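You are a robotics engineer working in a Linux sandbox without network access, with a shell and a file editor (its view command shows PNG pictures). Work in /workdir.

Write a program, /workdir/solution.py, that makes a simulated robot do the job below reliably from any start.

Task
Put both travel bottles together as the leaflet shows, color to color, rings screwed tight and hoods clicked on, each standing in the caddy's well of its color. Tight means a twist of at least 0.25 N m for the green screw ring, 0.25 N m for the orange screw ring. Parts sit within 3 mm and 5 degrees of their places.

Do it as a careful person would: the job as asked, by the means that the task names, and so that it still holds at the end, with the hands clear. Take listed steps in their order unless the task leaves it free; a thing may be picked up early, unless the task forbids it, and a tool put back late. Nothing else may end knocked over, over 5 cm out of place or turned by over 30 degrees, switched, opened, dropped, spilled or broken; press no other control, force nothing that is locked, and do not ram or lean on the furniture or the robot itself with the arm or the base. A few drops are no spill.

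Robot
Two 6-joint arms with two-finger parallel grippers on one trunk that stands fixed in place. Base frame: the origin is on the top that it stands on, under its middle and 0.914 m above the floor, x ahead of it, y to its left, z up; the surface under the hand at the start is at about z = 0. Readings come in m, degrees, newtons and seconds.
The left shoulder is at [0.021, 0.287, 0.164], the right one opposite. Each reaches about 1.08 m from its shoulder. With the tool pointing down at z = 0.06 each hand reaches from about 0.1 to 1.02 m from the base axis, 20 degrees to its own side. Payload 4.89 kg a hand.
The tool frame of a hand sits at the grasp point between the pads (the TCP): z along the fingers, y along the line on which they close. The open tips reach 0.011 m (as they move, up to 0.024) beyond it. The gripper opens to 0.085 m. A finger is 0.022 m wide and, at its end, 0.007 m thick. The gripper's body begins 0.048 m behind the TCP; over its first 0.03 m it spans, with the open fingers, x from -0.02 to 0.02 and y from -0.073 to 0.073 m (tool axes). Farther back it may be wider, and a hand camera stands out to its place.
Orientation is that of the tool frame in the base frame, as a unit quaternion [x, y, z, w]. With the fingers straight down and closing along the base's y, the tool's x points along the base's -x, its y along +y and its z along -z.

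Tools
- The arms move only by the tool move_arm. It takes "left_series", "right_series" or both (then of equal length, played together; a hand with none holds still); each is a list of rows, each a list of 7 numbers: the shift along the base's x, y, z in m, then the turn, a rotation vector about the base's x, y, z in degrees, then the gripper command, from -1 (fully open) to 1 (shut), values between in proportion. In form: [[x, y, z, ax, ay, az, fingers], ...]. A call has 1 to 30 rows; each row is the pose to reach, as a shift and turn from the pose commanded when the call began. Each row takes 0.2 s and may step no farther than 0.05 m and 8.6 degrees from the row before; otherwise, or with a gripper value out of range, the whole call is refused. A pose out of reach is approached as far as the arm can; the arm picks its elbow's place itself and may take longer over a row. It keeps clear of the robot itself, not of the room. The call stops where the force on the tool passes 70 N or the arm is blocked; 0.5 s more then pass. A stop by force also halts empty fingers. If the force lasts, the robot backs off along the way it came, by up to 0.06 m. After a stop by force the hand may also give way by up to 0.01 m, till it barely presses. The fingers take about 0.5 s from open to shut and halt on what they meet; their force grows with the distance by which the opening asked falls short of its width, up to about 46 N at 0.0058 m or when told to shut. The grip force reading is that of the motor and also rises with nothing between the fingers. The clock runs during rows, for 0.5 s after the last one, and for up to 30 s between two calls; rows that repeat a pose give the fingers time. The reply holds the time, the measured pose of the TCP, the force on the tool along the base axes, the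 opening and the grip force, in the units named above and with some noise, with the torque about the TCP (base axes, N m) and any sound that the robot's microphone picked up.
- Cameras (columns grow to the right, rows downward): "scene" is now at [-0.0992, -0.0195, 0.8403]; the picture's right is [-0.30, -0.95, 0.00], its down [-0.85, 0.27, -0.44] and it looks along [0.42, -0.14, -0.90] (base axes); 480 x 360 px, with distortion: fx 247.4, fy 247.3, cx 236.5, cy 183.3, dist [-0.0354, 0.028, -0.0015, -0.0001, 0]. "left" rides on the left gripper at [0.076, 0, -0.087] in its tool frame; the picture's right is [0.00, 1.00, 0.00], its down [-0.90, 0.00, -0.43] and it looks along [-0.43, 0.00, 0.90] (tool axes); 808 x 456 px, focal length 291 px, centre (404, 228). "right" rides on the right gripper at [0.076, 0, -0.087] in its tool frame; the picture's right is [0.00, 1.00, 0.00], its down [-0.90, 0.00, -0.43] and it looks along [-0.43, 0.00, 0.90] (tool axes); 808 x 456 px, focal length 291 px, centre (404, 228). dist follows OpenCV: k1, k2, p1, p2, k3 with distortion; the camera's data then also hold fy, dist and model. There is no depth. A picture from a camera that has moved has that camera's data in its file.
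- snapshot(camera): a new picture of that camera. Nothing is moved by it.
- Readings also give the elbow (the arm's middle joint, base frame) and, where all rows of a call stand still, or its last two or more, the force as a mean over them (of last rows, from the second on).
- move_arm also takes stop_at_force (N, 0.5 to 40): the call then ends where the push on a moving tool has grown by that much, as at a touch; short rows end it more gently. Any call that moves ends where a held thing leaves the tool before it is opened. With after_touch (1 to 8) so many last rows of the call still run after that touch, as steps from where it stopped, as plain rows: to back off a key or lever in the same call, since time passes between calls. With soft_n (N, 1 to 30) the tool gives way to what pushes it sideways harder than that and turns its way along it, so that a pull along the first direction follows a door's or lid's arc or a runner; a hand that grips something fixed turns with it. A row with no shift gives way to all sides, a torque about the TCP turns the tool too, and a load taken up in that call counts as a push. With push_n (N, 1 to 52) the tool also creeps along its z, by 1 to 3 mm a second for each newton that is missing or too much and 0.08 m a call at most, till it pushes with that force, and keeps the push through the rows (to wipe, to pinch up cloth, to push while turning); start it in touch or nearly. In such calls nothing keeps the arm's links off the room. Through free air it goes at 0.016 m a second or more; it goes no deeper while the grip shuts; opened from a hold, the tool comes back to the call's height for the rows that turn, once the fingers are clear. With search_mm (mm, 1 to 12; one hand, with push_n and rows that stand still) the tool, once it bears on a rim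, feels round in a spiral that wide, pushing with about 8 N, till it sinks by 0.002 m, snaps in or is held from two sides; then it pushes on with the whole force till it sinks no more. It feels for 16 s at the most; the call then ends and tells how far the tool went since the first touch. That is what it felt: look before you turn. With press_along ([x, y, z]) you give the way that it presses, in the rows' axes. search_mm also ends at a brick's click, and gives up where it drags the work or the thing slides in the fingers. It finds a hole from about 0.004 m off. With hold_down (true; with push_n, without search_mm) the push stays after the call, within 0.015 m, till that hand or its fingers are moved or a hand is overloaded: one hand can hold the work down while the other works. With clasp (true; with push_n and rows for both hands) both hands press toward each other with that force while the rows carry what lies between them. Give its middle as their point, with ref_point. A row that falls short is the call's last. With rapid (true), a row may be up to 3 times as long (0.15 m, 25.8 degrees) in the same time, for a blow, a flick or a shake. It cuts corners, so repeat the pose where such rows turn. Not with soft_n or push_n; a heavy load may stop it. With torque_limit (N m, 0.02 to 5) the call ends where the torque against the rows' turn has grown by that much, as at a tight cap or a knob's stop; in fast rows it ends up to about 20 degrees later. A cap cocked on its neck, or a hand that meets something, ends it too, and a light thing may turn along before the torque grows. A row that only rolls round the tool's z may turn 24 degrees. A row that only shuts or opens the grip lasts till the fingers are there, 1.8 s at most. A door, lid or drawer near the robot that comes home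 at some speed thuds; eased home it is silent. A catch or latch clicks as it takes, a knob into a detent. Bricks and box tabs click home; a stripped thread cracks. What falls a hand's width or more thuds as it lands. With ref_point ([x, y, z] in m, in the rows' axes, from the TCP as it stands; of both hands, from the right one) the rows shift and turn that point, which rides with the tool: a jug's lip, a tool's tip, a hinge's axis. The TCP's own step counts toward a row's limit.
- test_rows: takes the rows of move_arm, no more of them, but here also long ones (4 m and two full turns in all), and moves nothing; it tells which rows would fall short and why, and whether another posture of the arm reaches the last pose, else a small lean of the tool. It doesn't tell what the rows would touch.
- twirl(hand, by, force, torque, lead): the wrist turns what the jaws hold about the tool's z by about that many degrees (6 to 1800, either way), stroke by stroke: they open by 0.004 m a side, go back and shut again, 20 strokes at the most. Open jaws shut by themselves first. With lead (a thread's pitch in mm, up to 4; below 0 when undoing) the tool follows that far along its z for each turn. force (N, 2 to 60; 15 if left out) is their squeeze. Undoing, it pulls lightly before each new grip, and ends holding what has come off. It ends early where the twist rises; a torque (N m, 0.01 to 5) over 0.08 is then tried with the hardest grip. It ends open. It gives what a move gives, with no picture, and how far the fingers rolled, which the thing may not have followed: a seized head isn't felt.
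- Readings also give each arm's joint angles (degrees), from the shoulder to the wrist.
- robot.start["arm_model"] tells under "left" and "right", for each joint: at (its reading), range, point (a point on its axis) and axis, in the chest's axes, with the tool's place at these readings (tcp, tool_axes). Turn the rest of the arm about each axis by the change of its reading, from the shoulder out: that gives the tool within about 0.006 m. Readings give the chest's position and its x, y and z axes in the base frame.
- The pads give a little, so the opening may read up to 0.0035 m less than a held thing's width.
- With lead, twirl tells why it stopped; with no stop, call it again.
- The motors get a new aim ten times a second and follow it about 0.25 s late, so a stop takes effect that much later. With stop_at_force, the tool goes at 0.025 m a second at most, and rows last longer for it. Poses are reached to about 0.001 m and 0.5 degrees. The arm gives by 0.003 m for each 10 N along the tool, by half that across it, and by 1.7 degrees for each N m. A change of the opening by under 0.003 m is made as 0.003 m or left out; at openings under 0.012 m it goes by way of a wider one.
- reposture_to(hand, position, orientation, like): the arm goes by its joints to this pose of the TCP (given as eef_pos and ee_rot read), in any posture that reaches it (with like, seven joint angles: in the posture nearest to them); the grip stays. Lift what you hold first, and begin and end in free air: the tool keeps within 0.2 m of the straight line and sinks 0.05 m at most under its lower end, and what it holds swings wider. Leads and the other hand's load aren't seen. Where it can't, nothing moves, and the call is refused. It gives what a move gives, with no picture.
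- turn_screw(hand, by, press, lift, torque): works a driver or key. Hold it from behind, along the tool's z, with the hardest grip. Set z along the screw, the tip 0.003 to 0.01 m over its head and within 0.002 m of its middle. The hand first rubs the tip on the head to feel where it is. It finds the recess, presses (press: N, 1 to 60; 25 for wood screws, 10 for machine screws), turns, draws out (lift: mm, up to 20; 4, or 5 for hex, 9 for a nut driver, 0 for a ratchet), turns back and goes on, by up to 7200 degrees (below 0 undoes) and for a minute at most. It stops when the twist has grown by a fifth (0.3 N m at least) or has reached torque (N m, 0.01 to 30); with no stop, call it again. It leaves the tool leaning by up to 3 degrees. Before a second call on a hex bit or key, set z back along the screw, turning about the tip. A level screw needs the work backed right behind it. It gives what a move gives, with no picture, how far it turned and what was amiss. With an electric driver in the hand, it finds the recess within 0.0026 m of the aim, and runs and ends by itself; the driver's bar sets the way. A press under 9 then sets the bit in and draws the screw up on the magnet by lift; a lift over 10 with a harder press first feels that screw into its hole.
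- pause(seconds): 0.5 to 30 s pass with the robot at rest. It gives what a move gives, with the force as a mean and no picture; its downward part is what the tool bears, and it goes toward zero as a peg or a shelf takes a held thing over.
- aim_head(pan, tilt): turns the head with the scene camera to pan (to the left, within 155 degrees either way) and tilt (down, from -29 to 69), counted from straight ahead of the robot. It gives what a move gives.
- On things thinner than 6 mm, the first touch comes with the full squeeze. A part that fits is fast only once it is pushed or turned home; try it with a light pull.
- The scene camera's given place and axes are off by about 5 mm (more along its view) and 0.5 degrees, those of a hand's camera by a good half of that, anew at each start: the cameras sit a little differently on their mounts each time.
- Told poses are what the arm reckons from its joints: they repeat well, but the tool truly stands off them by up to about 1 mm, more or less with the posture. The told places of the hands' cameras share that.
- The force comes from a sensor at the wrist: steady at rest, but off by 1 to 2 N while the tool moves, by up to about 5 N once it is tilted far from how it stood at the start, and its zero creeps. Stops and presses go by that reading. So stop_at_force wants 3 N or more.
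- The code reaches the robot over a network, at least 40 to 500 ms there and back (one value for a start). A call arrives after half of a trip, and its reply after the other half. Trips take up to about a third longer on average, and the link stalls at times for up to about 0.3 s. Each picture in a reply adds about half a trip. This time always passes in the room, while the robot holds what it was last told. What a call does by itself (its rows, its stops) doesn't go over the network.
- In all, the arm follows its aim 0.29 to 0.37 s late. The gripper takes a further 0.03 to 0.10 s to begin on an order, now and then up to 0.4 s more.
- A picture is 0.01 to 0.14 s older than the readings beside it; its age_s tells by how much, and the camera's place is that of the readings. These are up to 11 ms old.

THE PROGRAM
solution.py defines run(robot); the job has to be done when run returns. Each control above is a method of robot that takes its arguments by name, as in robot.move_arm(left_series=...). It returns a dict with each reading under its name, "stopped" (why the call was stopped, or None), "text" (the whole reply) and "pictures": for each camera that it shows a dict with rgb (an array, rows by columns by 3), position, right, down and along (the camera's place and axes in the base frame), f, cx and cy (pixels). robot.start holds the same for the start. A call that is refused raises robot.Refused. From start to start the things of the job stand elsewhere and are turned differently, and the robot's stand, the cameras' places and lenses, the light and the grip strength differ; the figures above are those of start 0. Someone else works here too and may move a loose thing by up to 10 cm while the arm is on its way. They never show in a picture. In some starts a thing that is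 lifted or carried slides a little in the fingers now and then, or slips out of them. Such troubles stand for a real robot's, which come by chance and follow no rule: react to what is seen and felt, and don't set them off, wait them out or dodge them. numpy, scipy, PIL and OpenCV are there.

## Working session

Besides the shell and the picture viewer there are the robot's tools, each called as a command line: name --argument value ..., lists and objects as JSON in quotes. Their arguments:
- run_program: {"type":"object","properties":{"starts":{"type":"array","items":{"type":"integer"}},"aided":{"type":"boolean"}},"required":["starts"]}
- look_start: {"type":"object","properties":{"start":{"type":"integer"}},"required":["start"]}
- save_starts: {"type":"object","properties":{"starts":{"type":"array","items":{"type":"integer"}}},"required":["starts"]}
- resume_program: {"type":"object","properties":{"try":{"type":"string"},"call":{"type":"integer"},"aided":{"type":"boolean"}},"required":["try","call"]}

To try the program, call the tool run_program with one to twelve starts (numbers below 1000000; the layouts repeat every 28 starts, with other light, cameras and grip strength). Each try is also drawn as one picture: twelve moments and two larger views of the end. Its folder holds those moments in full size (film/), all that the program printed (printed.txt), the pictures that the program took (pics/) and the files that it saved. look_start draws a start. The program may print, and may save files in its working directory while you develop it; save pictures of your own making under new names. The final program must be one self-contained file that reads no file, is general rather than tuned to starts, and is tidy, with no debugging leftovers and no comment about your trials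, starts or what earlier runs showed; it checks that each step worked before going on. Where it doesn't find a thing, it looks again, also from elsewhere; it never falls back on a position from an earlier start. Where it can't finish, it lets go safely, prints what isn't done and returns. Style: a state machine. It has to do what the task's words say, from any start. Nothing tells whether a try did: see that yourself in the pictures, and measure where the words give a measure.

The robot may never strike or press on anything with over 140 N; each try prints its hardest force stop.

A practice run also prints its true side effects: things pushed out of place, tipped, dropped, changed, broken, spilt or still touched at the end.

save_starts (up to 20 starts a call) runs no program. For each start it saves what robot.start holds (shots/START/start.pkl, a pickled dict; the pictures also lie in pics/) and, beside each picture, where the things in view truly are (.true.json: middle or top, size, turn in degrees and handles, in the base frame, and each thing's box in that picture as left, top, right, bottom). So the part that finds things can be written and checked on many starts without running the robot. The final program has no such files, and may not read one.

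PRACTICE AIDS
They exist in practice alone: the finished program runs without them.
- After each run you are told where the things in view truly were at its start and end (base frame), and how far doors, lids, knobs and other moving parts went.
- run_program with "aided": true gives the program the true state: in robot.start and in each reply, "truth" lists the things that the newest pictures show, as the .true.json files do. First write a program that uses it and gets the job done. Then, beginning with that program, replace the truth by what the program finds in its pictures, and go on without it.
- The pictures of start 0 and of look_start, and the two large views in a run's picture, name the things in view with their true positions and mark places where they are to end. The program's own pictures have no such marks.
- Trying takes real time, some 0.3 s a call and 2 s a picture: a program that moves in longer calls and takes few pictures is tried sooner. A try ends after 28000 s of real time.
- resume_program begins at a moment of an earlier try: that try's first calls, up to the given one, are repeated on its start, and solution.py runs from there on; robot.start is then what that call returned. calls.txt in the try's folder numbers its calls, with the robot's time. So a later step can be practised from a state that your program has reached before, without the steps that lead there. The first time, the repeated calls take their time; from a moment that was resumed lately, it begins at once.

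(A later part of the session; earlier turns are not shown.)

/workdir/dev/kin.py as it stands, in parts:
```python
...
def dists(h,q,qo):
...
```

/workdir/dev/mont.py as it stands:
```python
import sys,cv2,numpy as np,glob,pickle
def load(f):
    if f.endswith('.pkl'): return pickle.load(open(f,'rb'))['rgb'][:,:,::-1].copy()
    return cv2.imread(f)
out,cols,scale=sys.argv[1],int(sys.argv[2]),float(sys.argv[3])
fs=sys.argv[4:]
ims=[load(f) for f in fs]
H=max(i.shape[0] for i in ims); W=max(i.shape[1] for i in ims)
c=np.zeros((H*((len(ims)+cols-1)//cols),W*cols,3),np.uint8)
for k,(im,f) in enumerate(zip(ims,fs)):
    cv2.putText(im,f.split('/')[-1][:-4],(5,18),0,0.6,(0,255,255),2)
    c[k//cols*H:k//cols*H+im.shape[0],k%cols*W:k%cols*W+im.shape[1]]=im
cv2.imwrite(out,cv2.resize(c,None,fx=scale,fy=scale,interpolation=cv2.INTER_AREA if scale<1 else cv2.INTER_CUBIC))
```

View /workdir/tmp/m.png

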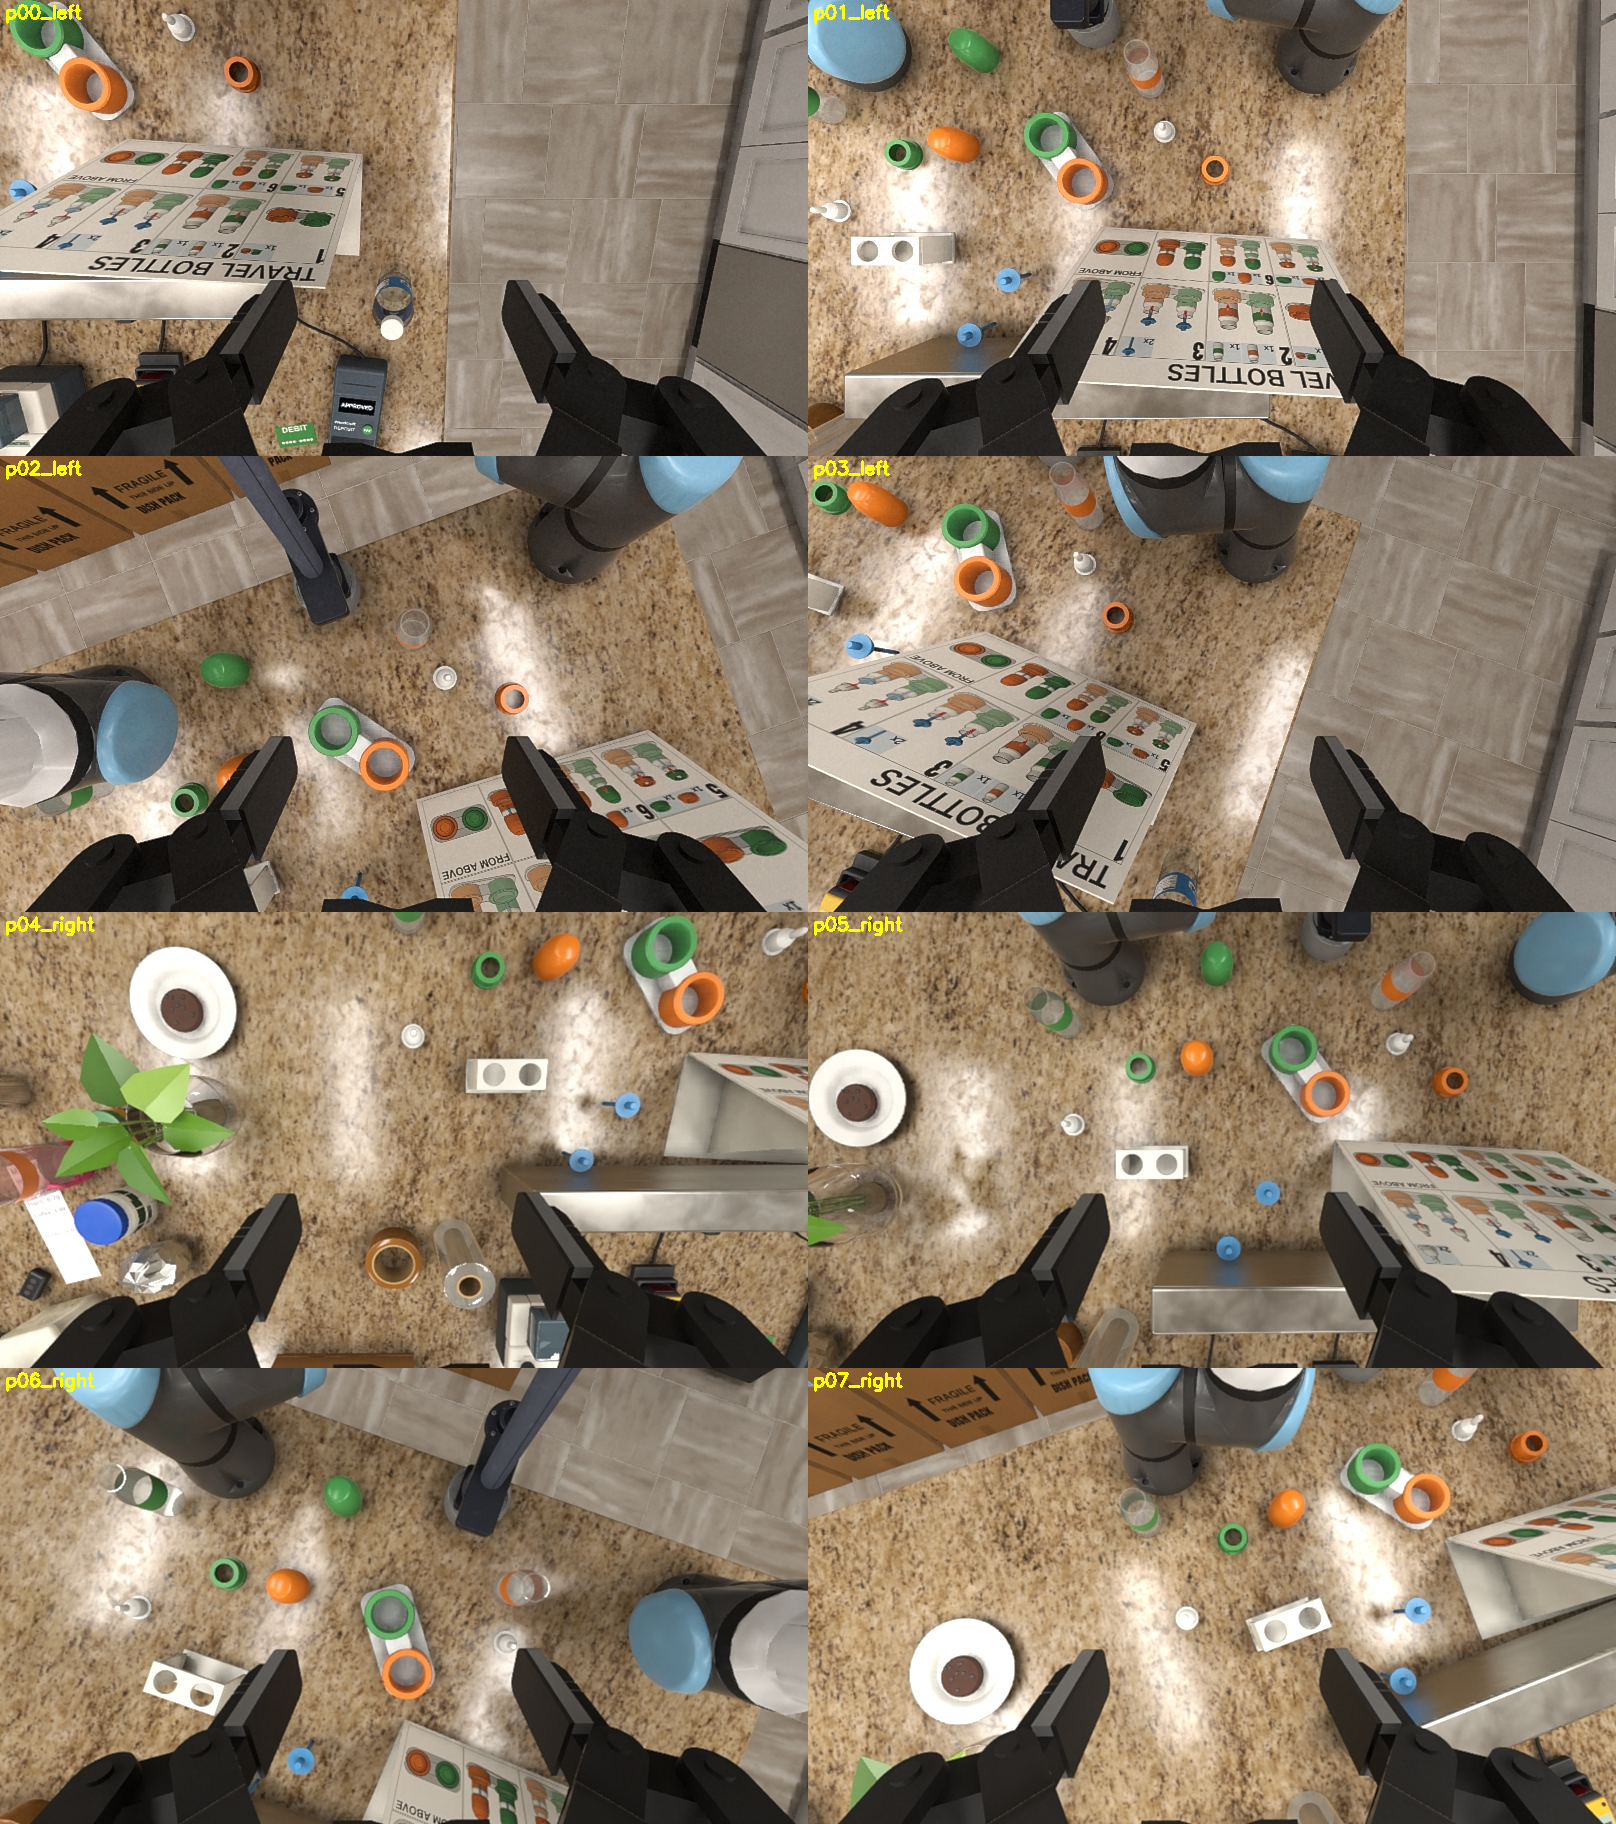

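```bash
cd /workdir; cat solution.py; python3 dev/mont.py tmp/m.png 2 1.0 runs/007_start24/p0[67]*.pkl runs/007_start24/p1[45]*.pkl runs/007_start24/p2[23]*.pkl runs/007_start24/p3[01]*.pkl; python3 - <<'E'
import pickle,collections
D=pickle.load(open('/workdir/runs/016_start3/coll.pkl','rb'))
print(type(D),len(D)); print(D[0])
E
```

```text
import sys; sys.path.insert(0,'/workdir/dev')
from lib import *
import kin
def run(robot):
    a=A(robot); rng=np.random.default_rng(1); out=[]
    for h in ('left','right'):
        p,R=a.pose(h); a.go(h,[p[0],p[1],0.42])
    for lp in ([0.5,0.6,0.45],[0.45,0.2,0.4]):
      a.go('left',lp,down(0,0)); a.go('right',[0.42,-0.3,0.35],down(0,0))
      qo=q6(a.last,'left'); h='right'; p0,R0=a.pose(h); n=0
      while n<250:
        p=np.array([rng.uniform(-0.05,0.55),rng.uniform(-0.65,0.4),rng.uniform(0.02,0.3)])
        R=down(rng.uniform(-120,120),rng.uniform(-50,50))
        q=kin.ik(h,p,R)
        if q is None or not 25<q[4]<155: continue
        D=kin.dists(h,q,qo); k=min(D,key=D.get)
        if not -0.015<D[k]<0.05: continue
        # approach from the home pose through a clear point near by
        best=None
        for _ in range(12):
            v=rng.normal(size=3); v*=0.06/np.linalg.norm(v); q2=kin.ik(h,p+v,R)
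            if q2 is None: continue
            d=min(kin.dists(h,q2,qo).values())
            if best is None or d>best[0]: best=(d,q2)
        if best is None or best[0]<0.04: continue
        q0=q6(a.last,h); path=[q0+(best[1]-q0)*s for s in np.linspace(0,1,11)[1:]]
        if min(min(kin.dists(h,x,qo).values()) for x in path)<0.035: continue
        rows=[]
        for x in path+[q]:
            pp,RR=fk(h,x); rows.append([float(v) for v in [*(pp-p0),*np.degrees(Rot.from_matrix(RR@R0.T).as_rotvec()),-1]])
        try: r=robot.test_rows(right_series=rows)
        except robot.Refused as e: print('ref',e); continue
        out.append((q,qo,best[1],r['text'])); n+=1
    pickle.dump(out,open('coll.pkl','wb'))
<class 'list'> 500
(array([ 59.18660872, -48.50638036, 150.10988692,  94.60378463,
        94.13519056, -30.42626118]), array([-38.6,  -2.9,  77.7,  74.8,  89.9, -38.6]), array([ 61.86342974, -31.76733842, 147.12891576, 108.17747368,
        93.80464683, -27.76353293]), 'every row is in reach')
```

View /workdir/tmp/m.png

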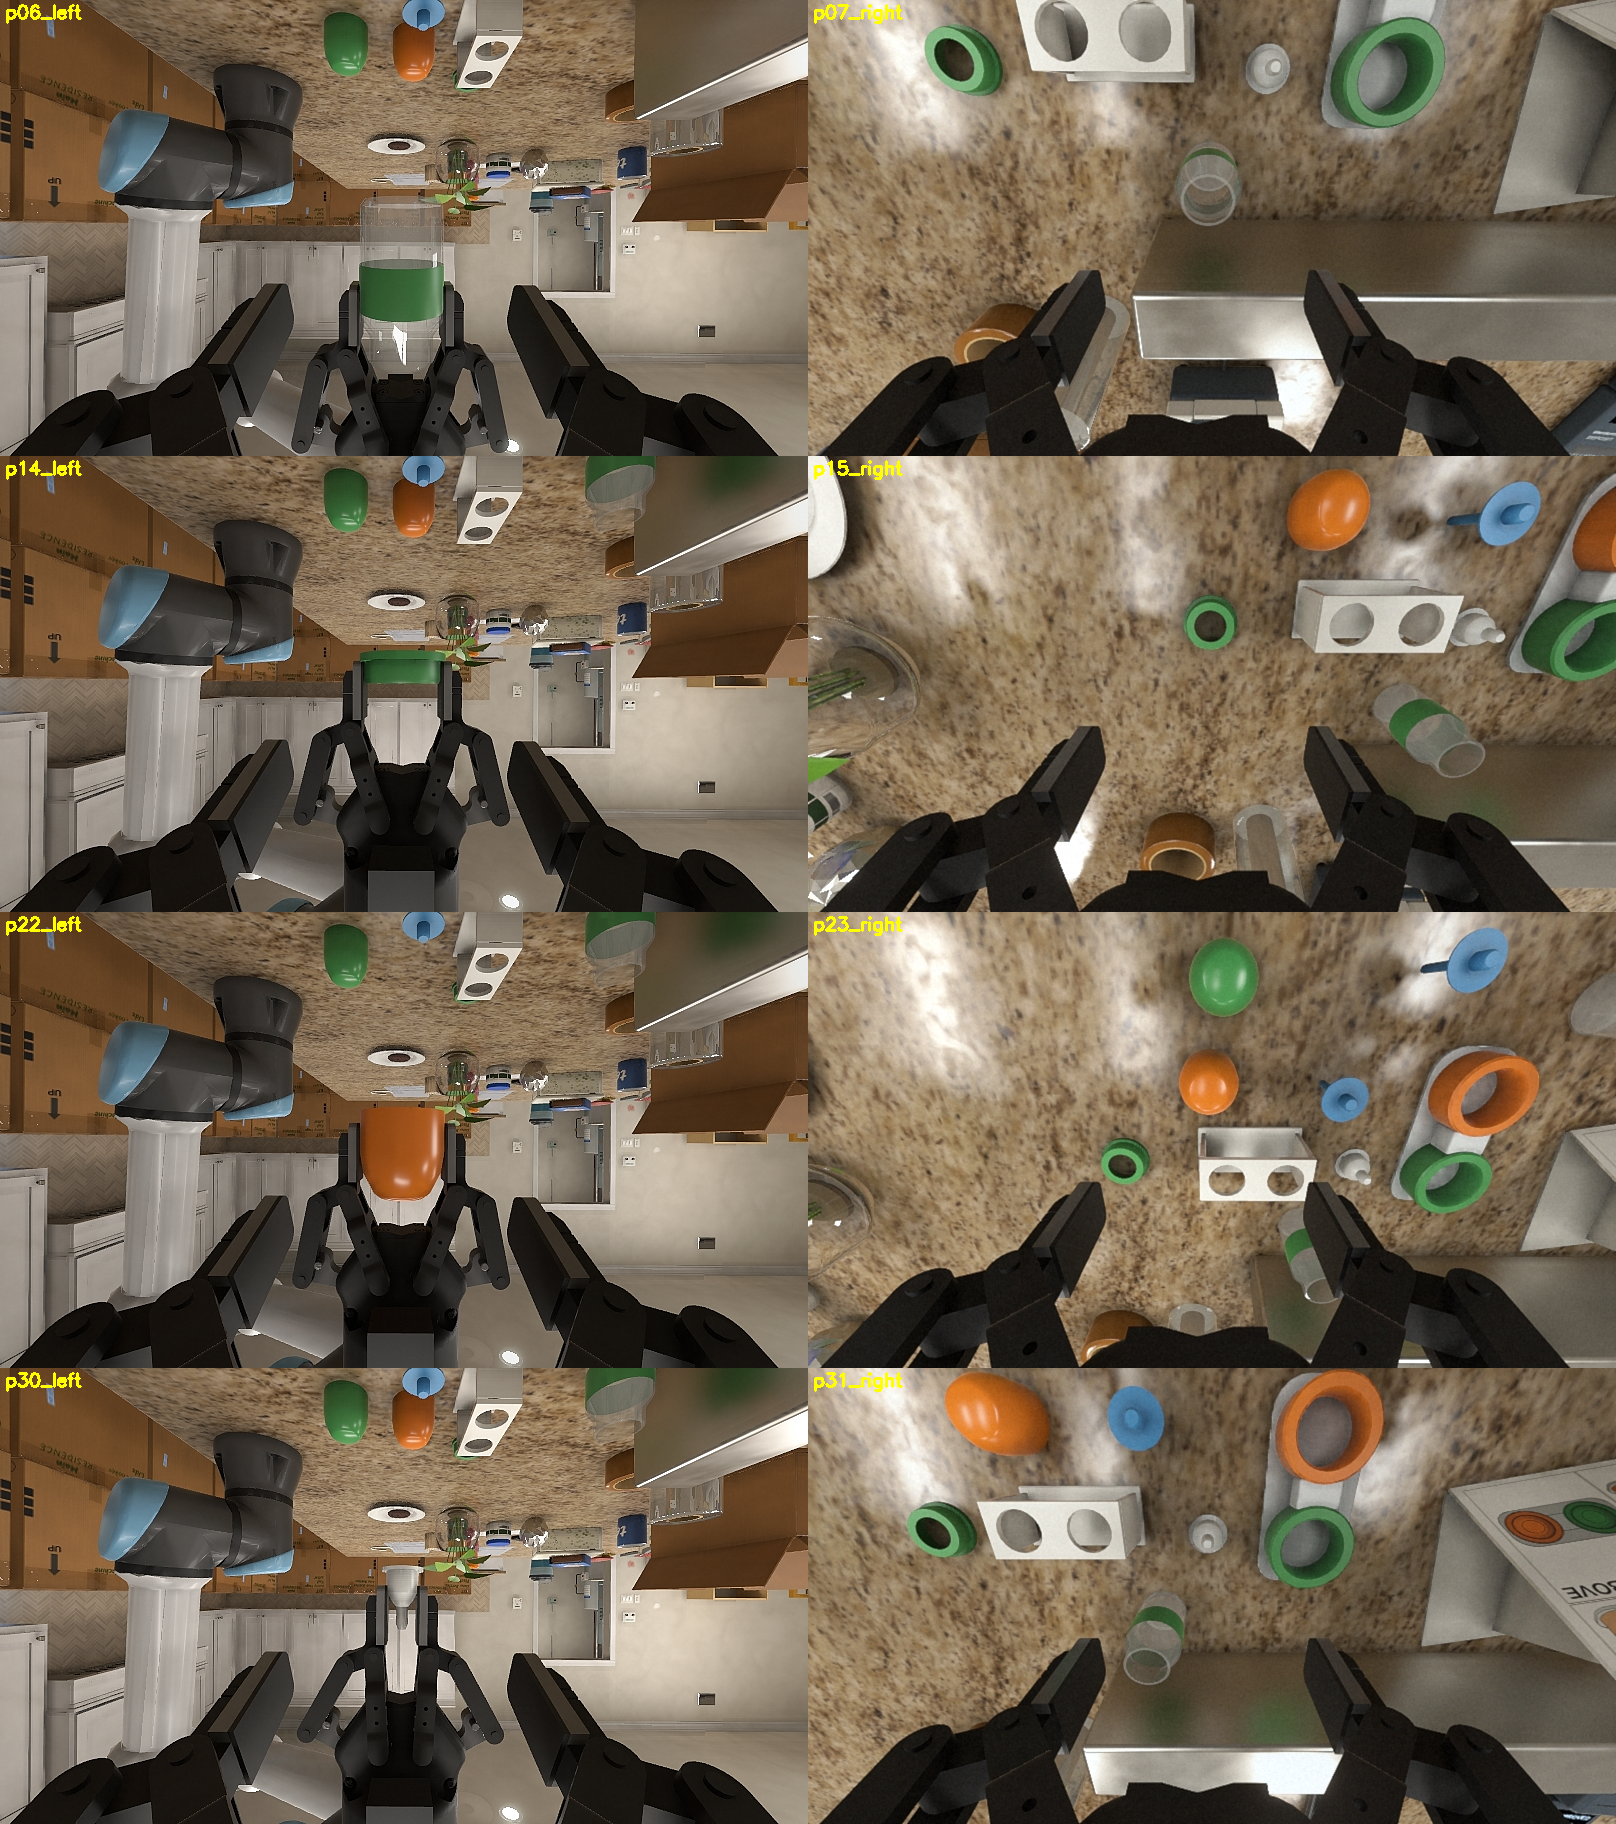

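```bash
cd /workdir; python3 - <<'E'
import pickle,collections,sys,numpy as np
sys.path.insert(0,'dev'); import kin
D=pickle.load(open('/workdir/runs/016_start3/coll.pkl','rb'))
np.set_printoptions(precision=0,suppress=True,linewidth=200)
for q,qo,q2,t in D:
    if 'its end' in t: print(q,q2,t[:150].replace('\n',' '))
ok=np.array([q for q,qo,q2,t in D if 'every row' in t]); print(ok.min(0),ok.max(0))
R=collections.defaultdict(list)
for q,qo,q2,t in D:
    if 'its end' in t: continue
    d=kin.dists('right',q,qo); k=min(d,key=d.get); R[k].append((round(d[k]*1000),'every row' in t))
for k in sorted(R):
    v=R[k]; print(k,'maxfail',sorted([a for a,b in v if not b])[-3:],'minok',sorted([a for a,b in v if b])[:3],len(v))
E
```

```text
[-92. -59. 146.  79.  95. 152.] [-83. -42. 143.  93.  93. 161.] right hand would fall short: row 8, 9, 10, 11 (row 8: joint 6 at its end (1 is at the shoulder); short by 0.007 m and 58.0 degrees; no clear posture r
[  72.  -26.  152.  151.   93. -174.] [  74.  -39.  157.  144.   94. -172.] right hand would fall short: row 8, 9, 10, 11 (row 8: joint 6 at its end (1 is at the shoulder); short by 0.007 m and 39.0 degrees; another posture of
[-130.  -50.  128.   54.  127.  127.] [-118.  -42.  118.   44.  121.  140.] right hand would fall short: row 8, 9, 10, 11 (row 8: joint 6 at its end (1 is at the shoulder); short by 0.015 m and 104.0 degrees; another posture o
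[-158.  -43.  134.   56.  115.  148.] [-162.  -36.  128.   59.  117.  145.] right hand would fall short: row 6, 7, 8, 9, 10, 11 (row 6: joint 6 at its end (1 is at the shoulder); short by 0.026 m and 113.0 degrees; no clear po
[-103.  -47.  145.   76.   94.  170.] [-100.  -39.  136.   76.   93.  173.] right hand would fall short: row 7, 8, 9, 10, 11 (row 7: joint 6 at its end (1 is at the shoulder); short by 0.011 m and 69.0 degrees; no clear postur
[-84. -42. 141.  79.  94. 168.] [-81. -28. 137.  89.  93. 171.] right hand would fall short: row 8, 9, 10, 11 (row 8: joint 6 at its end (1 is at the shoulder); short by 0.008 m and 53.0 degrees; another posture of
[-74. -35. 131.  60.  94. 174.] [-78. -31. 122.  55.  96. 172.] right hand would fall short: row 8, 9, 10, 11 (row 8: joint 6 at its end (1 is at the shoulder); short by 0.006 m and 58.0 degrees; another posture of
[  80.   18.  100.  112.   89. -170.] [  78.   11.  100.  105.   89. -171.] right hand would fall short: row 8, 9, 10, 11 (row 8: joint 6 at its end (1 is at the shoulder); short by 0.011 m and 47.0 degrees; another posture of
[ -73.  -54.  145.  122.  101. -161.] [-105.  -69.  143.  106.   84.  171.] right hand would fall short: row 7, 8, 9, 10 (row 7: joint 6 at its end (1 is at the shoulder); short by 0.007 m and 51.0 degrees; another posture of 
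[-111.  -44.  146.   81.  112.  134.] [-108.  -30.  141.   91.  112.  136.] right hand would fall short: row 8, 9, 10, 11 (row 8: joint 6 at its end (1 is at the shoulder); short by 0.015 m and 88.0 degrees; no clear posture r
[ 73. -61. 149.  89.  90. 163.] [  94.  -44.  147.  104.   90. -175.] right hand would fall short: row 7, 8, 9, 10 (row 7: joint 6 at its end (1 is at the shoulder); short by 0.012 m and 59.0 degrees; another posture of 
[  68.   19.  115.  156.   93. -174.] [  67.   12.  112.  147.   92. -175.] right hand would fall short: row 8, 9, 10, 11 (row 8: joint 6 at its end (1 is at the shoulder); short by 0.01 m and 42.0 degrees; another posture of 
[  84.  -28.  137.  127.   93. -170.] [  85.  -39.  141.  119.   94. -169.] right hand would fall short: row 8, 9, 10, 11 (row 8: joint 6 at its end (1 is at the shoulder); short by 0.008 m and 43.0 degrees; another posture of
[  79.  -24.  157.  164.  100. -164.] [  68.  -38.  153.  147.   94. -174.] right hand would fall short: row 8, 9, 10, 11 (row 8: joint 6 at its end (1 is at the shoulder); short by 0.006 m and 38.0 degrees; another posture of
[  76.  -38.  157.  126.   92. -168.] [  75.  -43.  149.  113.   91. -168.] right hand would fall short: row 8, 9, 10, 11 (row 8: joint 6 at its end (1 is at the shoulder); short by 0.008 m and 46.0 degrees; another posture of
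[-137.  -27.  159.  125.   99.  129.] [-136.  -21.  150.  122.   99.  130.] right hand would fall short: row 7, 8, 9, 10, 11 (row 7: joint 6 at its end (1 is at the shoulder); short by 0.024 m and 95.0 degrees; another posture
[  74.   29.  111.  184.  100. -170.] [  68.   30.  114.  189.   95. -175.] right hand would fall short: row 8, 9, 10, 11 (row 8: joint 6 at its end (1 is at the shoulder); short by 0.011 m and 41.0 degrees; no clear posture r
[-118.  -20.  142.   78.  108.  162.] [-112.   -8.  136.   83.  104.  166.] right hand would fall short: row 7, 8, 9, 10, 11 (row 7: joint 6 at its end (1 is at the shoulder); short by 0.015 m and 82.0 degrees; no clear postur
[-95. -60. 135.  57.  93. 172.] [ -77.  -48.  128.   62.   87. -172.] right hand would fall short: row 11 (row 11: joint 6 at its end (1 is at the shoulder); short by 0.039 m and 0.0 degrees; no clear posture reaches the
[-145.  -51.  157.  102.  107.  101.] [-136.  -31.  151.  115.  106.  110.] right hand would fall short: row 8, 9, 10, 11 (row 8: joint 6 at its end (1 is at the shoulder); short by 0.023 m and 101.0 degrees; no clear posture 
[  71.  -29.  142.  126.   92. -173.] [ 58. -43. 146. 117.  89. 175.] right hand would fall short: row 11 (row 11: joint 6 at its end (1 is at the shoulder); short by 0.057 m and 0.0 degrees; another posture of the arm r
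[-152.  -56.  148.   86.  122.  101.] [-148.  -43.  140.   89.  122.  105.] right hand would fall short: row 8, 9, 10, 11 (row 8: joint 6 at its end (1 is at the shoulder); short by 0.025 m and 116.0 degrees; no clear posture 
[-159.  -63.  129.   61.   98.  122.] [-145.  -53.  120.   60.   97.  136.] right hand would fall short: row 7, 8, 9, 10, 11 (row 7: joint 6 at its end (1 is at the shoulder); short by 0.015 m and 91.0 degrees; another posture
[-165.  -77.    6.   34.   42. -175.] [169.  75. 159. 220. 139. 175.]
('oth', 'cam', 'f1') maxfail [] minok [6, 45, 46] 3
('oth', 'cam', 'f2') maxfail [] minok [10] 1
('oth', 'cam', 'sh') maxfail [-7, 6, 10] minok [11, 25, 28] 14
('oth', 'cam', 'up') maxfail [-6, 23] minok [38, 39] 4
('oth', 'f1', 'sh') maxfail [-1, 9] minok [23, 23, 28] 13
('oth', 'f1', 'up') maxfail [] minok [41] 1
('oth', 'f2', 'sh') maxfail [31] minok [27, 47] 3
('oth', 'f2', 'up') maxfail [24] minok [9] 2
('oth', 'gb', 'f1') maxfail [] minok [-3, 48] 2
('oth', 'gb', 'kn') maxfail [] minok [43] 1
('oth', 'gb', 'sh') maxfail [12, 35] minok [26, 39] 4
('oth', 'kn', 'sh') maxfail [20, 20, 26] minok [25, 28, 31] 13
('oth', 'kn', 'up') maxfail [13, 20, 25] minok [11, 24, 33] 14
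('oth', 'w2', 'cam') maxfail [] minok [22, 33, 35] 4
('oth', 'w2', 'f1') maxfail [] minok [20, 28, 29] 7
('oth', 'w2', 'f2') maxfail [] minok [34, 47] 2
('oth', 'w2', 'kn') maxfail [] minok [-5, 8, 25] 5
('oth', 'w2', 'sh') maxfail [] minok [3, 45] 2
('oth', 'w2', 'up') maxfail [-7, 0, 21] minok [21, 27, 28] 13
('oth', 'w3', 'cam') maxfail [] minok [18, 40, 47] 4
('oth', 'w3', 'f1') maxfail [-6, 8] minok [2, 13, 21] 11
('oth', 'w3', 'kn') maxfail [-2] minok [14, 19, 28] 7
('oth', 'w3', 'up') maxfail [-7, 0] minok [26, 35, 43] 6
('own', 'cam', 'sh') maxfail [14, 18, 20] minok [19, 20, 22] 23
('own', 'cam', 'w1') maxfail [] minok [28, 30, 31] 33
('own', 'f1', 'base') maxfail [-9, -6, 1] minok [23, 26, 27] 10
('own', 'f1', 'sh') maxfail [23, 23, 23] minok [24, 26, 28] 41
('own', 'f1', 'up') maxfail [-9, 2] minok [] 2
('own', 'f2', 'base') maxfail [3, 3] minok [36, 36] 4
('own', 'f2', 'sh') maxfail [8, 16, 17] minok [10, 16, 20] 22
('own', 'f2', 'up') maxfail [12, 20, 25] minok [26, 35] 6
('own', 'gb', 'sh') maxfail [13, 22, 33] minok [38] 5
('own', 'kn', 'sh') maxfail [10, 21, 23] minok [21, 26, 29] 16
('own', 'w1', 'base') maxfail [33, 34, 34] minok [37, 38, 39] 28
('own', 'w2', 'up') maxfail [26] minok [45, 46] 3
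('pole', 'cam', 'mast') maxfail [-6, -3, -2] minok [-5, 9, 12] 17
('pole', 'cam', 'plate') maxfail [] minok [-4, -1, 14] 12
('pole', 'el', 'mast') maxfail [0, 3, 12] minok [11, 21, 27] 18
('pole', 'f1', 'foot') maxfail [] minok [5] 1
('pole', 'f1', 'mast') maxfail [] minok [-6, 17, 23] 4
('pole', 'f1', 'plate') maxfail [-2] minok [-1, 6, 7] 16
('pole', 'f2', 'mast') maxfail [-15, -13, -2] minok [25, 34] 5
('pole', 'f2', 'plate') maxfail [] minok [-9, 0, 13] 16
('pole', 'gb', 'plate') maxfail [] minok [25, 48] 2
('pole', 'kn', 'mast') maxfail [-1, -1, 13] minok [6, 9, 27] 13
('pole', 'kn', 'plate') maxfail [] minok [-12, -5, -2] 18
('pole', 'w2', 'mast') maxfail [4, 7, 8] minok [10, 16, 19] 22
('pole', 'w2', 'plate') maxfail [] minok [36, 40] 2
('pole', 'w3', 'mast') maxfail [-14] minok [34] 2
```

```bash
mkdir -p /workdir/dev/src; cd /workdir/dev/src
cat > 00_head.py <<'E'
"""Assembles two travel bottles in their caddy: bottles, vents, teats, screw rings, hoods.

The hand cameras survey the counter, calibrate themselves on its texture and map what
stands on it. A state machine then takes each part through look, grasp, carry, seat and
check, and goes back to an earlier state whenever a check fails.
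"""
import itertools
from dataclasses import dataclass, field

import cv2
import numpy as np
from scipy import ndimage
from scipy.optimize import least_squares
from scipy.spatial.transform import Rotation

UP = np.array([0.0, 0.0, 1.0])
HANDS = ("left", "right")
OTHER = {"left": "right", "right": "left"}


class Trouble(Exception):
    """A step did not go as planned."""


# ---------------------------------------------------------------- poses (4 x 4 matrices)

def unit(v):
    return v / np.maximum(np.linalg.norm(v, axis=-1, keepdims=True), 1e-12)


def make_pose(position=(0, 0, 0), turn=(0, 0, 0)):
    pose = np.eye(4)
    pose[:3, :3] = Rotation.from_rotvec(turn).as_matrix()
    pose[:3, 3] = position
    return pose


def shifted(pose, shift):
    pose = pose.copy()
    pose[..., :3, 3] += shift
    return pose


def transform(pose, points):
    return points @ pose[:3, :3].T + pose[:3, 3]


def spun(degrees):
    return make_pose(turn=np.radians(degrees) * UP)


def tool_pose(position, yaw, lean=0.0):
    """Fingers down, leaning toward the heading `yaw`; the camera is on the other side."""
    return shifted(spun(yaw) @ make_pose(turn=(0, np.radians(180 - lean), 0)), position)


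def between(a, b, step=0.005):
    """Poses along the straight way from a to b."""
    shift = b[:3, 3] - a[:3, 3]
    turn = Rotation.from_matrix(b[:3, :3] @ a[:3, :3].T).as_rotvec()
    count = int(max(np.linalg.norm(shift) / step, np.linalg.norm(turn) / 0.03)) + 2
    shares = np.linspace(0, 1, count)[:, None]
    poses = shifted(np.tile(a, (count, 1, 1)), shares * shift)
    poses[:, :3, :3] = Rotation.from_rotvec(shares * turn).as_matrix() @ a[:3, :3]
    return poses


def degrees_between(a, b):
    return np.degrees(np.arccos(np.clip(a @ b, -1, 1)))


E
cat > 10_arm.py <<'E'
# ---------------------------------------------------------------- the robot's shape

MIRROR = {"right": np.array([1.0, 1.0, 1.0]), "left": np.array([1.0, -1.0, 1.0])}
SHOULDER = np.array([0.06, -0.42, 0.164])
UPPER_ARM, FOREARM, SIDE_STEP, WRIST, TOOL = 0.425, 0.392, 0.134, 0.1, 0.242
JOINT_MIN = np.array([-165.0, -90, 12, -60, 14, -171])
JOINT_MAX = np.array([165.0, 105, 161, 268, 166, 171])
OPEN = 0.085
CAMERA_MOUNT = make_pose((0.076, 0, -0.087), (0, -0.443, 0)) @ spun(90)


def finger_reach(opening):
    """How far the finger tips stand beyond the TCP."""
    return 0.023 - 0.012 * (opening / OPEN) ** 3


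def arm_frames(hand, joints):
    """Joint centres and axes, and the tool's pose, for rows of six joint angles."""
    q = np.radians(np.atleast_2d(joints)).T[..., None]
    out = np.cos(q[0]) * [1, 0, 0] + np.sin(q[0]) * [0, 1, 0]
    side = np.cross(UP, out)
    bend, pitch = q[1] + q[2], q[1] + q[2] - q[3]
    elbow = SHOULDER + UPPER_ARM * (np.sin(q[1]) * out + np.cos(q[1]) * UP)
    wrist = elbow + FOREARM * (np.sin(bend) * out + np.cos(bend) * UP)
    ahead = np.cos(pitch) * out - np.sin(pitch) * UP
    z = np.cos(q[4]) * side - np.sin(q[4]) * (np.cos(pitch) * UP + np.sin(pitch) * out)
    x = -np.cos(q[5]) * ahead - np.sin(q[5]) * np.cross(z, ahead)
    tcp = wrist + SIDE_STEP * side + WRIST * ahead + TOOL * z
    elbow, wrist, side, ahead, x, z, tcp = (
        v * MIRROR[hand] for v in (elbow, wrist, side, ahead, x, z, tcp))
    tool = np.tile(np.eye(4), (len(tcp), 1, 1))
    tool[:, :3] = np.stack([x, np.cross(z, x), z, tcp], axis=2)
    return elbow, wrist, side, ahead, tool


def forward(hand, joints):
    return arm_frames(hand, joints)[-1]


def inverse(hand, poses):
    """Elbow-up joint angles for tool poses; rows of NaN where they are out of reach."""
    poses = np.reshape(poses, (-1, 4, 4))
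    x, z, tcp = (poses[:, :3, k] * MIRROR[hand] for k in (0, 2, 3))
    centre = tcp - TOOL * z - SHOULDER
    with np.errstate(invalid="ignore", divide="ignore"):
        pan = (np.arctan2(centre[:, 1], centre[:, 0])
               - np.arcsin(SIDE_STEP / np.hypot(centre[:, 0], centre[:, 1])))
        out = np.stack([np.cos(pan), np.sin(pan), 0 * pan], axis=1)
        swing = np.arccos(np.sum(z * np.cross(UP, out), axis=1))
        pitch = np.arctan2(-np.sum(z * out, axis=1), -z[:, 2])
        ahead = np.cos(pitch)[:, None] * out - np.sin(pitch)[:, None] * UP
        wrist = centre - WRIST * ahead
        far, high = np.sum(wrist * out, axis=1), wrist[:, 2]
        bend = np.arccos((far ** 2 + high ** 2 - UPPER_ARM ** 2 - FOREARM ** 2)
                         / (2 * UPPER_ARM * FOREARM))
    lift = np.arctan2(far, high) - np.arctan2(FOREARM * np.sin(bend),
                                              UPPER_ARM + FOREARM * np.cos(bend))
    roll = np.arctan2(-np.sum(x * np.cross(z, ahead), axis=1), -np.sum(x * ahead, axis=1))
    joints = np.degrees(np.stack([pan, lift, bend, lift + bend - pitch, swing, roll], axis=1))
    middle = (JOINT_MIN + JOINT_MAX) / 2
    joints = (joints - middle + 180) % 360 - 180 + middle
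    joints[~np.all((joints > JOINT_MIN) & (joints < JOINT_MAX), axis=1)] = np.nan
    return joints


def hand_balls(opening):
    """Balls (x, y, z, radius) in the tool frame that fill the gripper and its camera."""
    pad, tip = opening / 2, finger_reach(opening)
    finger = [(x, pad + 0.004, tip - back, 0.005) for x in (-0.006, 0.006)
              for back in (0.005, 0.014, 0.023)]
    finger += [(0, pad + 0.005, tip - 0.036, 0.011), (0, pad + 0.015, tip - 0.052, 0.013),
               (0, 0.7 * pad + 0.028, -0.056, 0.016), (0, 0.35 * pad + 0.044, -0.08, 0.016)]
    balls = [(x, sign * y, z, r) for sign in (1, -1) for x, y, z, r in finger]
    balls += [(0, 0, -0.095, 0.038), (0, 0, -0.13, 0.04), (0, 0, -0.162, 0.04),
              (0.05, 0, -0.105, 0.02), (0.08, 0, -0.1, 0.023)]
    return np.array(balls)


# Links from the foot to the flange: radius and number of balls.
LINKS = {"foot": (0.062, 4), "shoulder": (0.06, 5), "upper": (0.05, 10), "elbow": (0.055, 3),
         "fore": (0.039, 11), "wrist1": (0.04, 4), "wrist2": (0.04, 4), "wrist3": (0.04, 3)}
BALL_LINK = np.array([name for name, (_, count) in LINKS.items() for _ in range(count)]
                     + ["hand"] * len(hand_balls(OPEN)))


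def arm_balls(hand, joints, opening):
    """Centres (postures x balls x 3) and radii of the balls that fill an arm."""
    elbow, wrist, side, ahead, tool = arm_frames(hand, joints)
    shoulder = SHOULDER * MIRROR[hand] + 0 * side
    cross, z = wrist + SIDE_STEP * side, tool[:, :3, 2]
    flange = cross + WRIST * ahead
    ends = [(shoulder - 0.15 * UP, shoulder + 0.02 * UP),
            (shoulder + 0.038 * side, shoulder + 0.158 * side),
            (shoulder + 0.138 * side, elbow + 0.138 * side),
            (elbow + 0.027 * side, elbow + 0.147 * side),
            (elbow + 0.007 * side, wrist + 0.007 * side),
            (wrist - 0.013 * side, wrist + 0.127 * side),
            (cross - 0.01 * ahead, cross + 0.11 * ahead),
            (flange - 0.02 * z, flange + 0.06 * z)]
    gripper = hand_balls(opening)
    centres = [np.linspace(a, b, count, axis=1) for (a, b), (_, count) in zip(ends, LINKS.values())]
    centres.append(carried(tool, gripper[:, :3]))
    radii = [radius for radius, count in LINKS.values() for _ in range(count)]
    return np.concatenate(centres, axis=1), np.concatenate([radii, gripper[:, 3]])


def carried(poses, points):
    """Points of the tool frame in the base frame, for each of the tool's poses."""
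    return points @ poses[:, :3, :3].transpose(0, 2, 1) + poses[:, None, :3, 3]


def ball_gaps(centres, radii, others, other_radii):
    """For each ball, the gap to the nearest of the others."""
    squares = ((centres ** 2).sum(-1)[..., None] + (others ** 2).sum(-1)[..., None, :]
               - 2 * centres @ np.swapaxes(others, -1, -2))
    return (np.sqrt(np.maximum(squares, 0)) - other_radii).min(-1) - radii


# The trunk between the arms: its foot, the plate on that, the mast and the head.
TRUNK = np.concatenate([np.linspace(a, b, count) for a, b, count in (
    ((0, 0, 0, 0.05), (0, 0, 0.05, 0.05), 4),
    ((-0.09, 0, 0.095, 0.03), (0.062, 0, 0.095, 0.03), 8),
    ((-0.01, 0, 0.1, 0.028), (-0.155, 0, 0.68, 0.028), 24),
    ((-0.155, 0, 0.72, 0.05), (-0.13, 0, 0.86, 0.08), 3))])
SELF_MARGIN, TRUNK_MARGIN = 0.032, 0.012
SELF_PAIRS = [(np.isin(BALL_LINK, a), np.isin(BALL_LINK, b), margin) for a, b, margin in (
    (["hand"], ["foot", "shoulder", "upper"], SELF_MARGIN - 0.004),
    (["wrist1", "wrist2", "wrist3"], ["foot", "shoulder", "upper"], SELF_MARGIN + 0.005),
    (["hand"], ["fore"], SELF_MARGIN))]


def robot_gap(hand, centres, radii, other_arm):
    """Room to spare between an arm and the rest of the robot, for each posture."""
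    moving = BALL_LINK != "foot"
    gaps = [ball_gaps(centres[:, a], radii[a], centres[:, b], radii[b]).min(1) - margin
            for a, b, margin in SELF_PAIRS]
    for others, other_radii, margin in ((TRUNK[:, :3], TRUNK[:, 3], TRUNK_MARGIN),
                                        (*other_arm, SELF_MARGIN + 0.004)):
        gaps.append(ball_gaps(centres[:, moving], radii[moving], others, other_radii).min(1) - margin)
    return np.min(gaps, axis=0)


# ---------------------------------------------------------------- moving

class Body:
    """The robot's controls in terms of poses, with its latest readings."""

    def __init__(self, robot):
        self.robot = robot
        self.reading = robot.start
        self.aim = {hand: self.pose(hand) for hand in HANDS}
        self.asked = {hand: OPEN for hand in HANDS}

    def pose(self, hand):
        turn = Rotation.from_quat(self.reading[hand + "_ee_rot"]).as_rotvec()
        return make_pose(self.reading[hand + "_eef_pos"], turn)

    def joints(self, hand):
        return np.delete(self.reading[hand + "_joint angles"], 2).astype(float)

    def width(self, hand):
        return self.reading[hand + "_grip_width"]

    def force(self, hand):
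        return np.array(self.reading[hand + "_ft_force"])

    def balls(self, hand):
        centres, radii = arm_balls(hand, self.joints(hand), min(self.width(hand), OPEN))
        return centres[0], radii

    def send(self, hand, rows, **options):
        """Plays rows of shift and turn; tells whether they ran to their end."""
        fingers = float(np.clip(1 - 2 * self.asked[hand] / OPEN, -1, 1))
        series = [[*map(float, row), fingers] for row in rows]
        try:
            self.reading = self.robot.move_arm(**{hand + "_series": series}, **options)
        except self.robot.Refused as refusal:
            raise Trouble(f"the {hand} arm refused a move: {refusal}") from refusal
        aim = shifted(self.aim[hand], rows[-1][:3])
        aim[:3, :3] = Rotation.from_rotvec(rows[-1][3:], degrees=True).as_matrix() @ aim[:3, :3]
        now = self.pose(hand)
        error = now[:3, 3] - aim[:3, 3]
        twist = Rotation.from_matrix(now[:3, :3] @ aim[:3, :3].T).magnitude()
        arrived = not self.reading["stopped"]
        if arrived and np.linalg.norm(error) < 0.0025 and twist < 0.02:
            self.aim[hand] = shifted(aim, 0.25 * error)
        else:
            self.aim[hand] = now
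        return arrived

    def follow(self, hand, poses, step=0.045, **options):
        """Leads the tool through closely spaced poses; tells whether it came to their end."""
        poses = np.concatenate([self.aim[hand][None], poses])
        while len(poses) > 1:
            start = self.aim[hand]
            turns = Rotation.from_matrix(poses[:, :3, :3] @ start[:3, :3].T).as_rotvec(degrees=True)
            rows = np.hstack([poses[:, :3, 3] - start[:3, 3], turns])
            steps = np.diff(rows[1:], axis=0, prepend=np.zeros((1, 6)))
            effort = np.maximum(np.linalg.norm(steps[:, :3], axis=1) / step,
                                np.linalg.norm(steps[:, 3:], axis=1) / 8.0).cumsum()
            fits = (effort < 29) & (np.linalg.norm(turns[1:], axis=1) < 165)
            end = len(fits) if fits.all() else int(np.argmin(fits))
            marks = np.linspace(0, effort[end - 1], int(effort[end - 1]) + 2)[1:]
            way = np.vstack([np.zeros(6), rows[1:end + 1]])
            series = np.stack([np.interp(marks, [0, *effort[:end]], column) for column in way.T], axis=1)
            if not self.send(hand, series, **options):
                return False
            poses = poses[end:]
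        return True

    def slide(self, hand, goal, **options):
        """Moves the tool straight to a pose."""
        return self.follow(hand, between(self.aim[hand], goal)[1:], **options)

    def grip(self, hand, opening):
        self.asked[hand] = opening
        self.send(hand, np.zeros((2, 6)))
        return self.width(hand)


E
cat > /workdir/dev/build.py <<'E'
import glob,sys
src=''.join(open(f).read() for f in sorted(glob.glob('/workdir/dev/src/[0-9]*.py')))
open('/workdir/dev/main.py','w').write(src)
tail=''.join(open(f).read() for f in sys.argv[1:])
open('/workdir/solution.py','w').write(src+tail)
E
cd /workdir; python3 dev/build.py; python3 - <<'E'
import sys; sys.path.insert(0,'/workdir/dev')
from main import *
import pickle
np.set_printoptions(precision=4,suppress=True,linewidth=160)
s=pickle.load(open('shots/0/start.pkl','rb'))
class R: start=s
b=Body(R)
for h in HANDS:
    print(forward(h,b.joints(h))[0]-b.pose(h)); print(inverse(h,b.pose(h)),b.joints(h))
    p=s['pictures'][h]; C=b.pose(h)@CAMERA_MOUNT; print(C[:3].T-np.array([p['right'],p['down'],p['along'],p['position']]))
for sg,h in ((1,'right'),(-1,'left')):
  for c,yaw,look in (((0.50,-0.45,0.50),0,-10),((0.62,-0.15,0.48),0,-5),((0.33,0.02,0.45),20,-5),((0.18,-0.15,0.45),0,30),((0.33,-0.22,0.44),90,0),((0.34,-0.3,0.44),-70,5)):
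    T=tool_pose((0,0,0),sg*yaw,look-25.4); T=shifted(T,np.array(c)*MIRROR[h]-(T@CAMERA_MOUNT)[:3,3])
    q=inverse(h,T); print(h,T[:3,3],q.round(), robot_gap(h,*arm_balls(h,q,OPEN),b.balls(OTHER[h])))
for k in range(28):
    s=pickle.load(open(f'shots/{k}/start.pkl','rb')); print(k,s['left_eef_pos'],s['left_joint angles'][0],s['right_eef_pos'],s['right_joint angles'][0],s['left_grip_width'])
E
```

```text
[[ 0.      0.     -0.0017 -0.0001]
 [-0.     -0.      0.0005  0.0006]
 [ 0.0017  0.0005  0.     -0.0006]
 [ 0.      0.      0.      0.    ]]
[[16.2488 15.9822 83.3657 99.348  90.     16.2488]] [16.2 16.  83.4 99.3 90.  16.2]
[[ 0.0006  0.     -0.0003]
 [-0.0001 -0.0004  0.0003]
 [ 0.0003 -0.0005  0.0001]
 [-0.0001  0.0003  0.0001]]
[[ 0.      0.     -0.0017 -0.0002]
 [-0.     -0.      0.0004 -0.0002]
 [ 0.0017  0.0004  0.     -0.0007]
 [ 0.      0.      0.      0.    ]]
[[-14.1745   5.5637  88.5613  94.125   90.     -14.1745]] [-14.2   5.6  88.6  94.1  90.  -14.2]
[[ 0.0004  0.     -0.0005]
 [ 0.0005 -0.0001 -0.0009]
 [-0.0009 -0.0007 -0.0005]
 [-0.     -0.0006  0.0008]]
right [ 0.5116 -0.45    0.3851] [[-16.  15.  66.  46.  99. -13.]] [0.0495]
right [ 0.6415 -0.15    0.3665] [[11. 44. 22. 37. 85.  9.]] [0.0746]
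right [0.3502 0.0274 0.3365] [[38. 20. 66. 57. 81. 16.]] [-0.0274]
right [ 0.2627 -0.15    0.3694] [[ 32. -27. 108.  85.  92.  31.]] [0.067]
right [ 0.33   -0.1887  0.3288] [[ 33. -11. 102.  77. 111. -54.]] [0.0284]
right [ 0.354  -0.3384  0.332 ] [[-24. -27. 111.  69.  76.  44.]] [0.0829]
left [0.5116 0.45   0.3851] [[-16.  15.  66.  46.  99. -13.]] [0.0495]
left [0.6415 0.15   0.3665] [[11. 44. 22. 37. 85.  9.]] [0.0746]
left [ 0.3502 -0.0274  0.3365] [[38. 20. 66. 57. 81. 16.]] [0.078]
left [0.2627 0.15   0.3694] [[ 32. -27. 108.  85.  92.  31.]] [0.067]
left [0.33   0.1887 0.3288] [[ 33. -11. 102.  77. 111. -54.]] [0.0284]
left [0.354  0.3384 0.332 ] [[-24. -27. 111.  69.  76.  44.]] [0.0829]
0 [0.6022, 0.1224, 0.2669] 16.2 [0.6088, -0.4204, 0.3168] -14.2 0.0853
1 [0.4623, 0.3846, 0.3529] -14.4 [0.5596, -0.0424, 0.331] 24.7 0.0852
2 [0.6255, 0.0886, 0.263] 18.6 [0.5805, -0.4919, 0.3011] -22.7 0.0852
3 [0.6162, 0.0702, 0.2979] 20.4 [0.4673, -0.4129, 0.3249] -18.2 0.0852
4 [0.4744, 0.0022, 0.2833] 32.0 [0.547, -0.4539, 0.2922] -20.0 0.0851
5 [0.4711, -0.0577, 0.2805] 37.0 [0.2925, -0.3735, 0.3121] -23.2 0.0852
6 [0.5479, 0.2475, 0.3063] 4.5 [0.5107, -0.2321, 0.3045] 6.7 0.0852
7 [0.5859, 0.1702, 0.2877] 12.1 [0.6574, -0.3664, 0.3205] -7.8 0.0853
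8 [0.5608, 0.0086, 0.3368] 27.5 [0.3244, -0.7456, 0.2991] -69.6 0.0852
9 [0.6363, 0.066, 0.2502] 20.1 [0.6333, -0.4344, 0.3152] -14.9 0.0852
10 [0.5522, 0.1014, 0.3005] 19.7 [0.5114, -0.3655, 0.3186] -10.3 0.0853
11 [0.3887, -0.0077, 0.3547] 38.1 [0.6257, -0.4872, 0.2789] -20.4 0.0852
12 [0.6209, 0.37, 0.2834] -8.7 [0.5404, -0.1507, 0.3418] 15.2 0.0852
13 [0.6129, 0.318, 0.2616] -3.3 [0.5446, -0.1356, 0.3375] 16.6 0.0852
14 [0.5563, 0.0735, 0.3121] 22.1 [0.5568, -0.4374, 0.2521] -17.6 0.0853
15 [0.5487, 0.1183, 0.3427] 18.2 [0.5826, -0.424, 0.2476] -15.3 0.0853
16 [0.6057, 0.2609, 0.3012] 2.6 [0.5305, -0.182, 0.2585] 12.1 0.0851
17 [0.5725, 0.4634, 0.3293] -19.9 [0.561, -0.0067, 0.2457] 27.6 0.0853
18 [0.593, 0.1974, 0.2755] 9.3 [0.665, -0.4512, 0.2808] -15.8 0.0853
19 [0.6206, 0.3543, 0.2731] -7.0 [0.5316, -0.1772, 0.314] 12.6 0.0853
20 [0.5158, 0.2192, 0.3194] 8.1 [0.5031, -0.3163, 0.2591] -4.0 0.0853
21 [0.3994, 0.5331, 0.3285] -40.4 [0.4748, 0.0079, 0.2628] 32.9 0.0853
22 [0.6718, 0.4279, 0.2817] -13.4 [0.5566, -0.0709, 0.3336] 22.4 0.0851
23 [0.5374, 0.1612, 0.2939] 14.2 [0.5503, -0.4299, 0.3274] -17.0 0.085
24 [0.5505, 0.1095, 0.2881] 19.0 [0.6364, -0.4413, 0.2689] -15.5 0.0852
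25 [0.6371, 0.2434, 0.2592] 4.2 [0.6044, -0.183, 0.2689] 10.4 0.0851
26 [0.5548, 0.0838, 0.3461] 21.3 [0.6535, -0.2819, 0.2719] 0.4 0.0852
27 [0.5251, 0.1979, 0.284] 10.4 [0.4219, -0.2185, 0.2802] 10.2 0.0853
```

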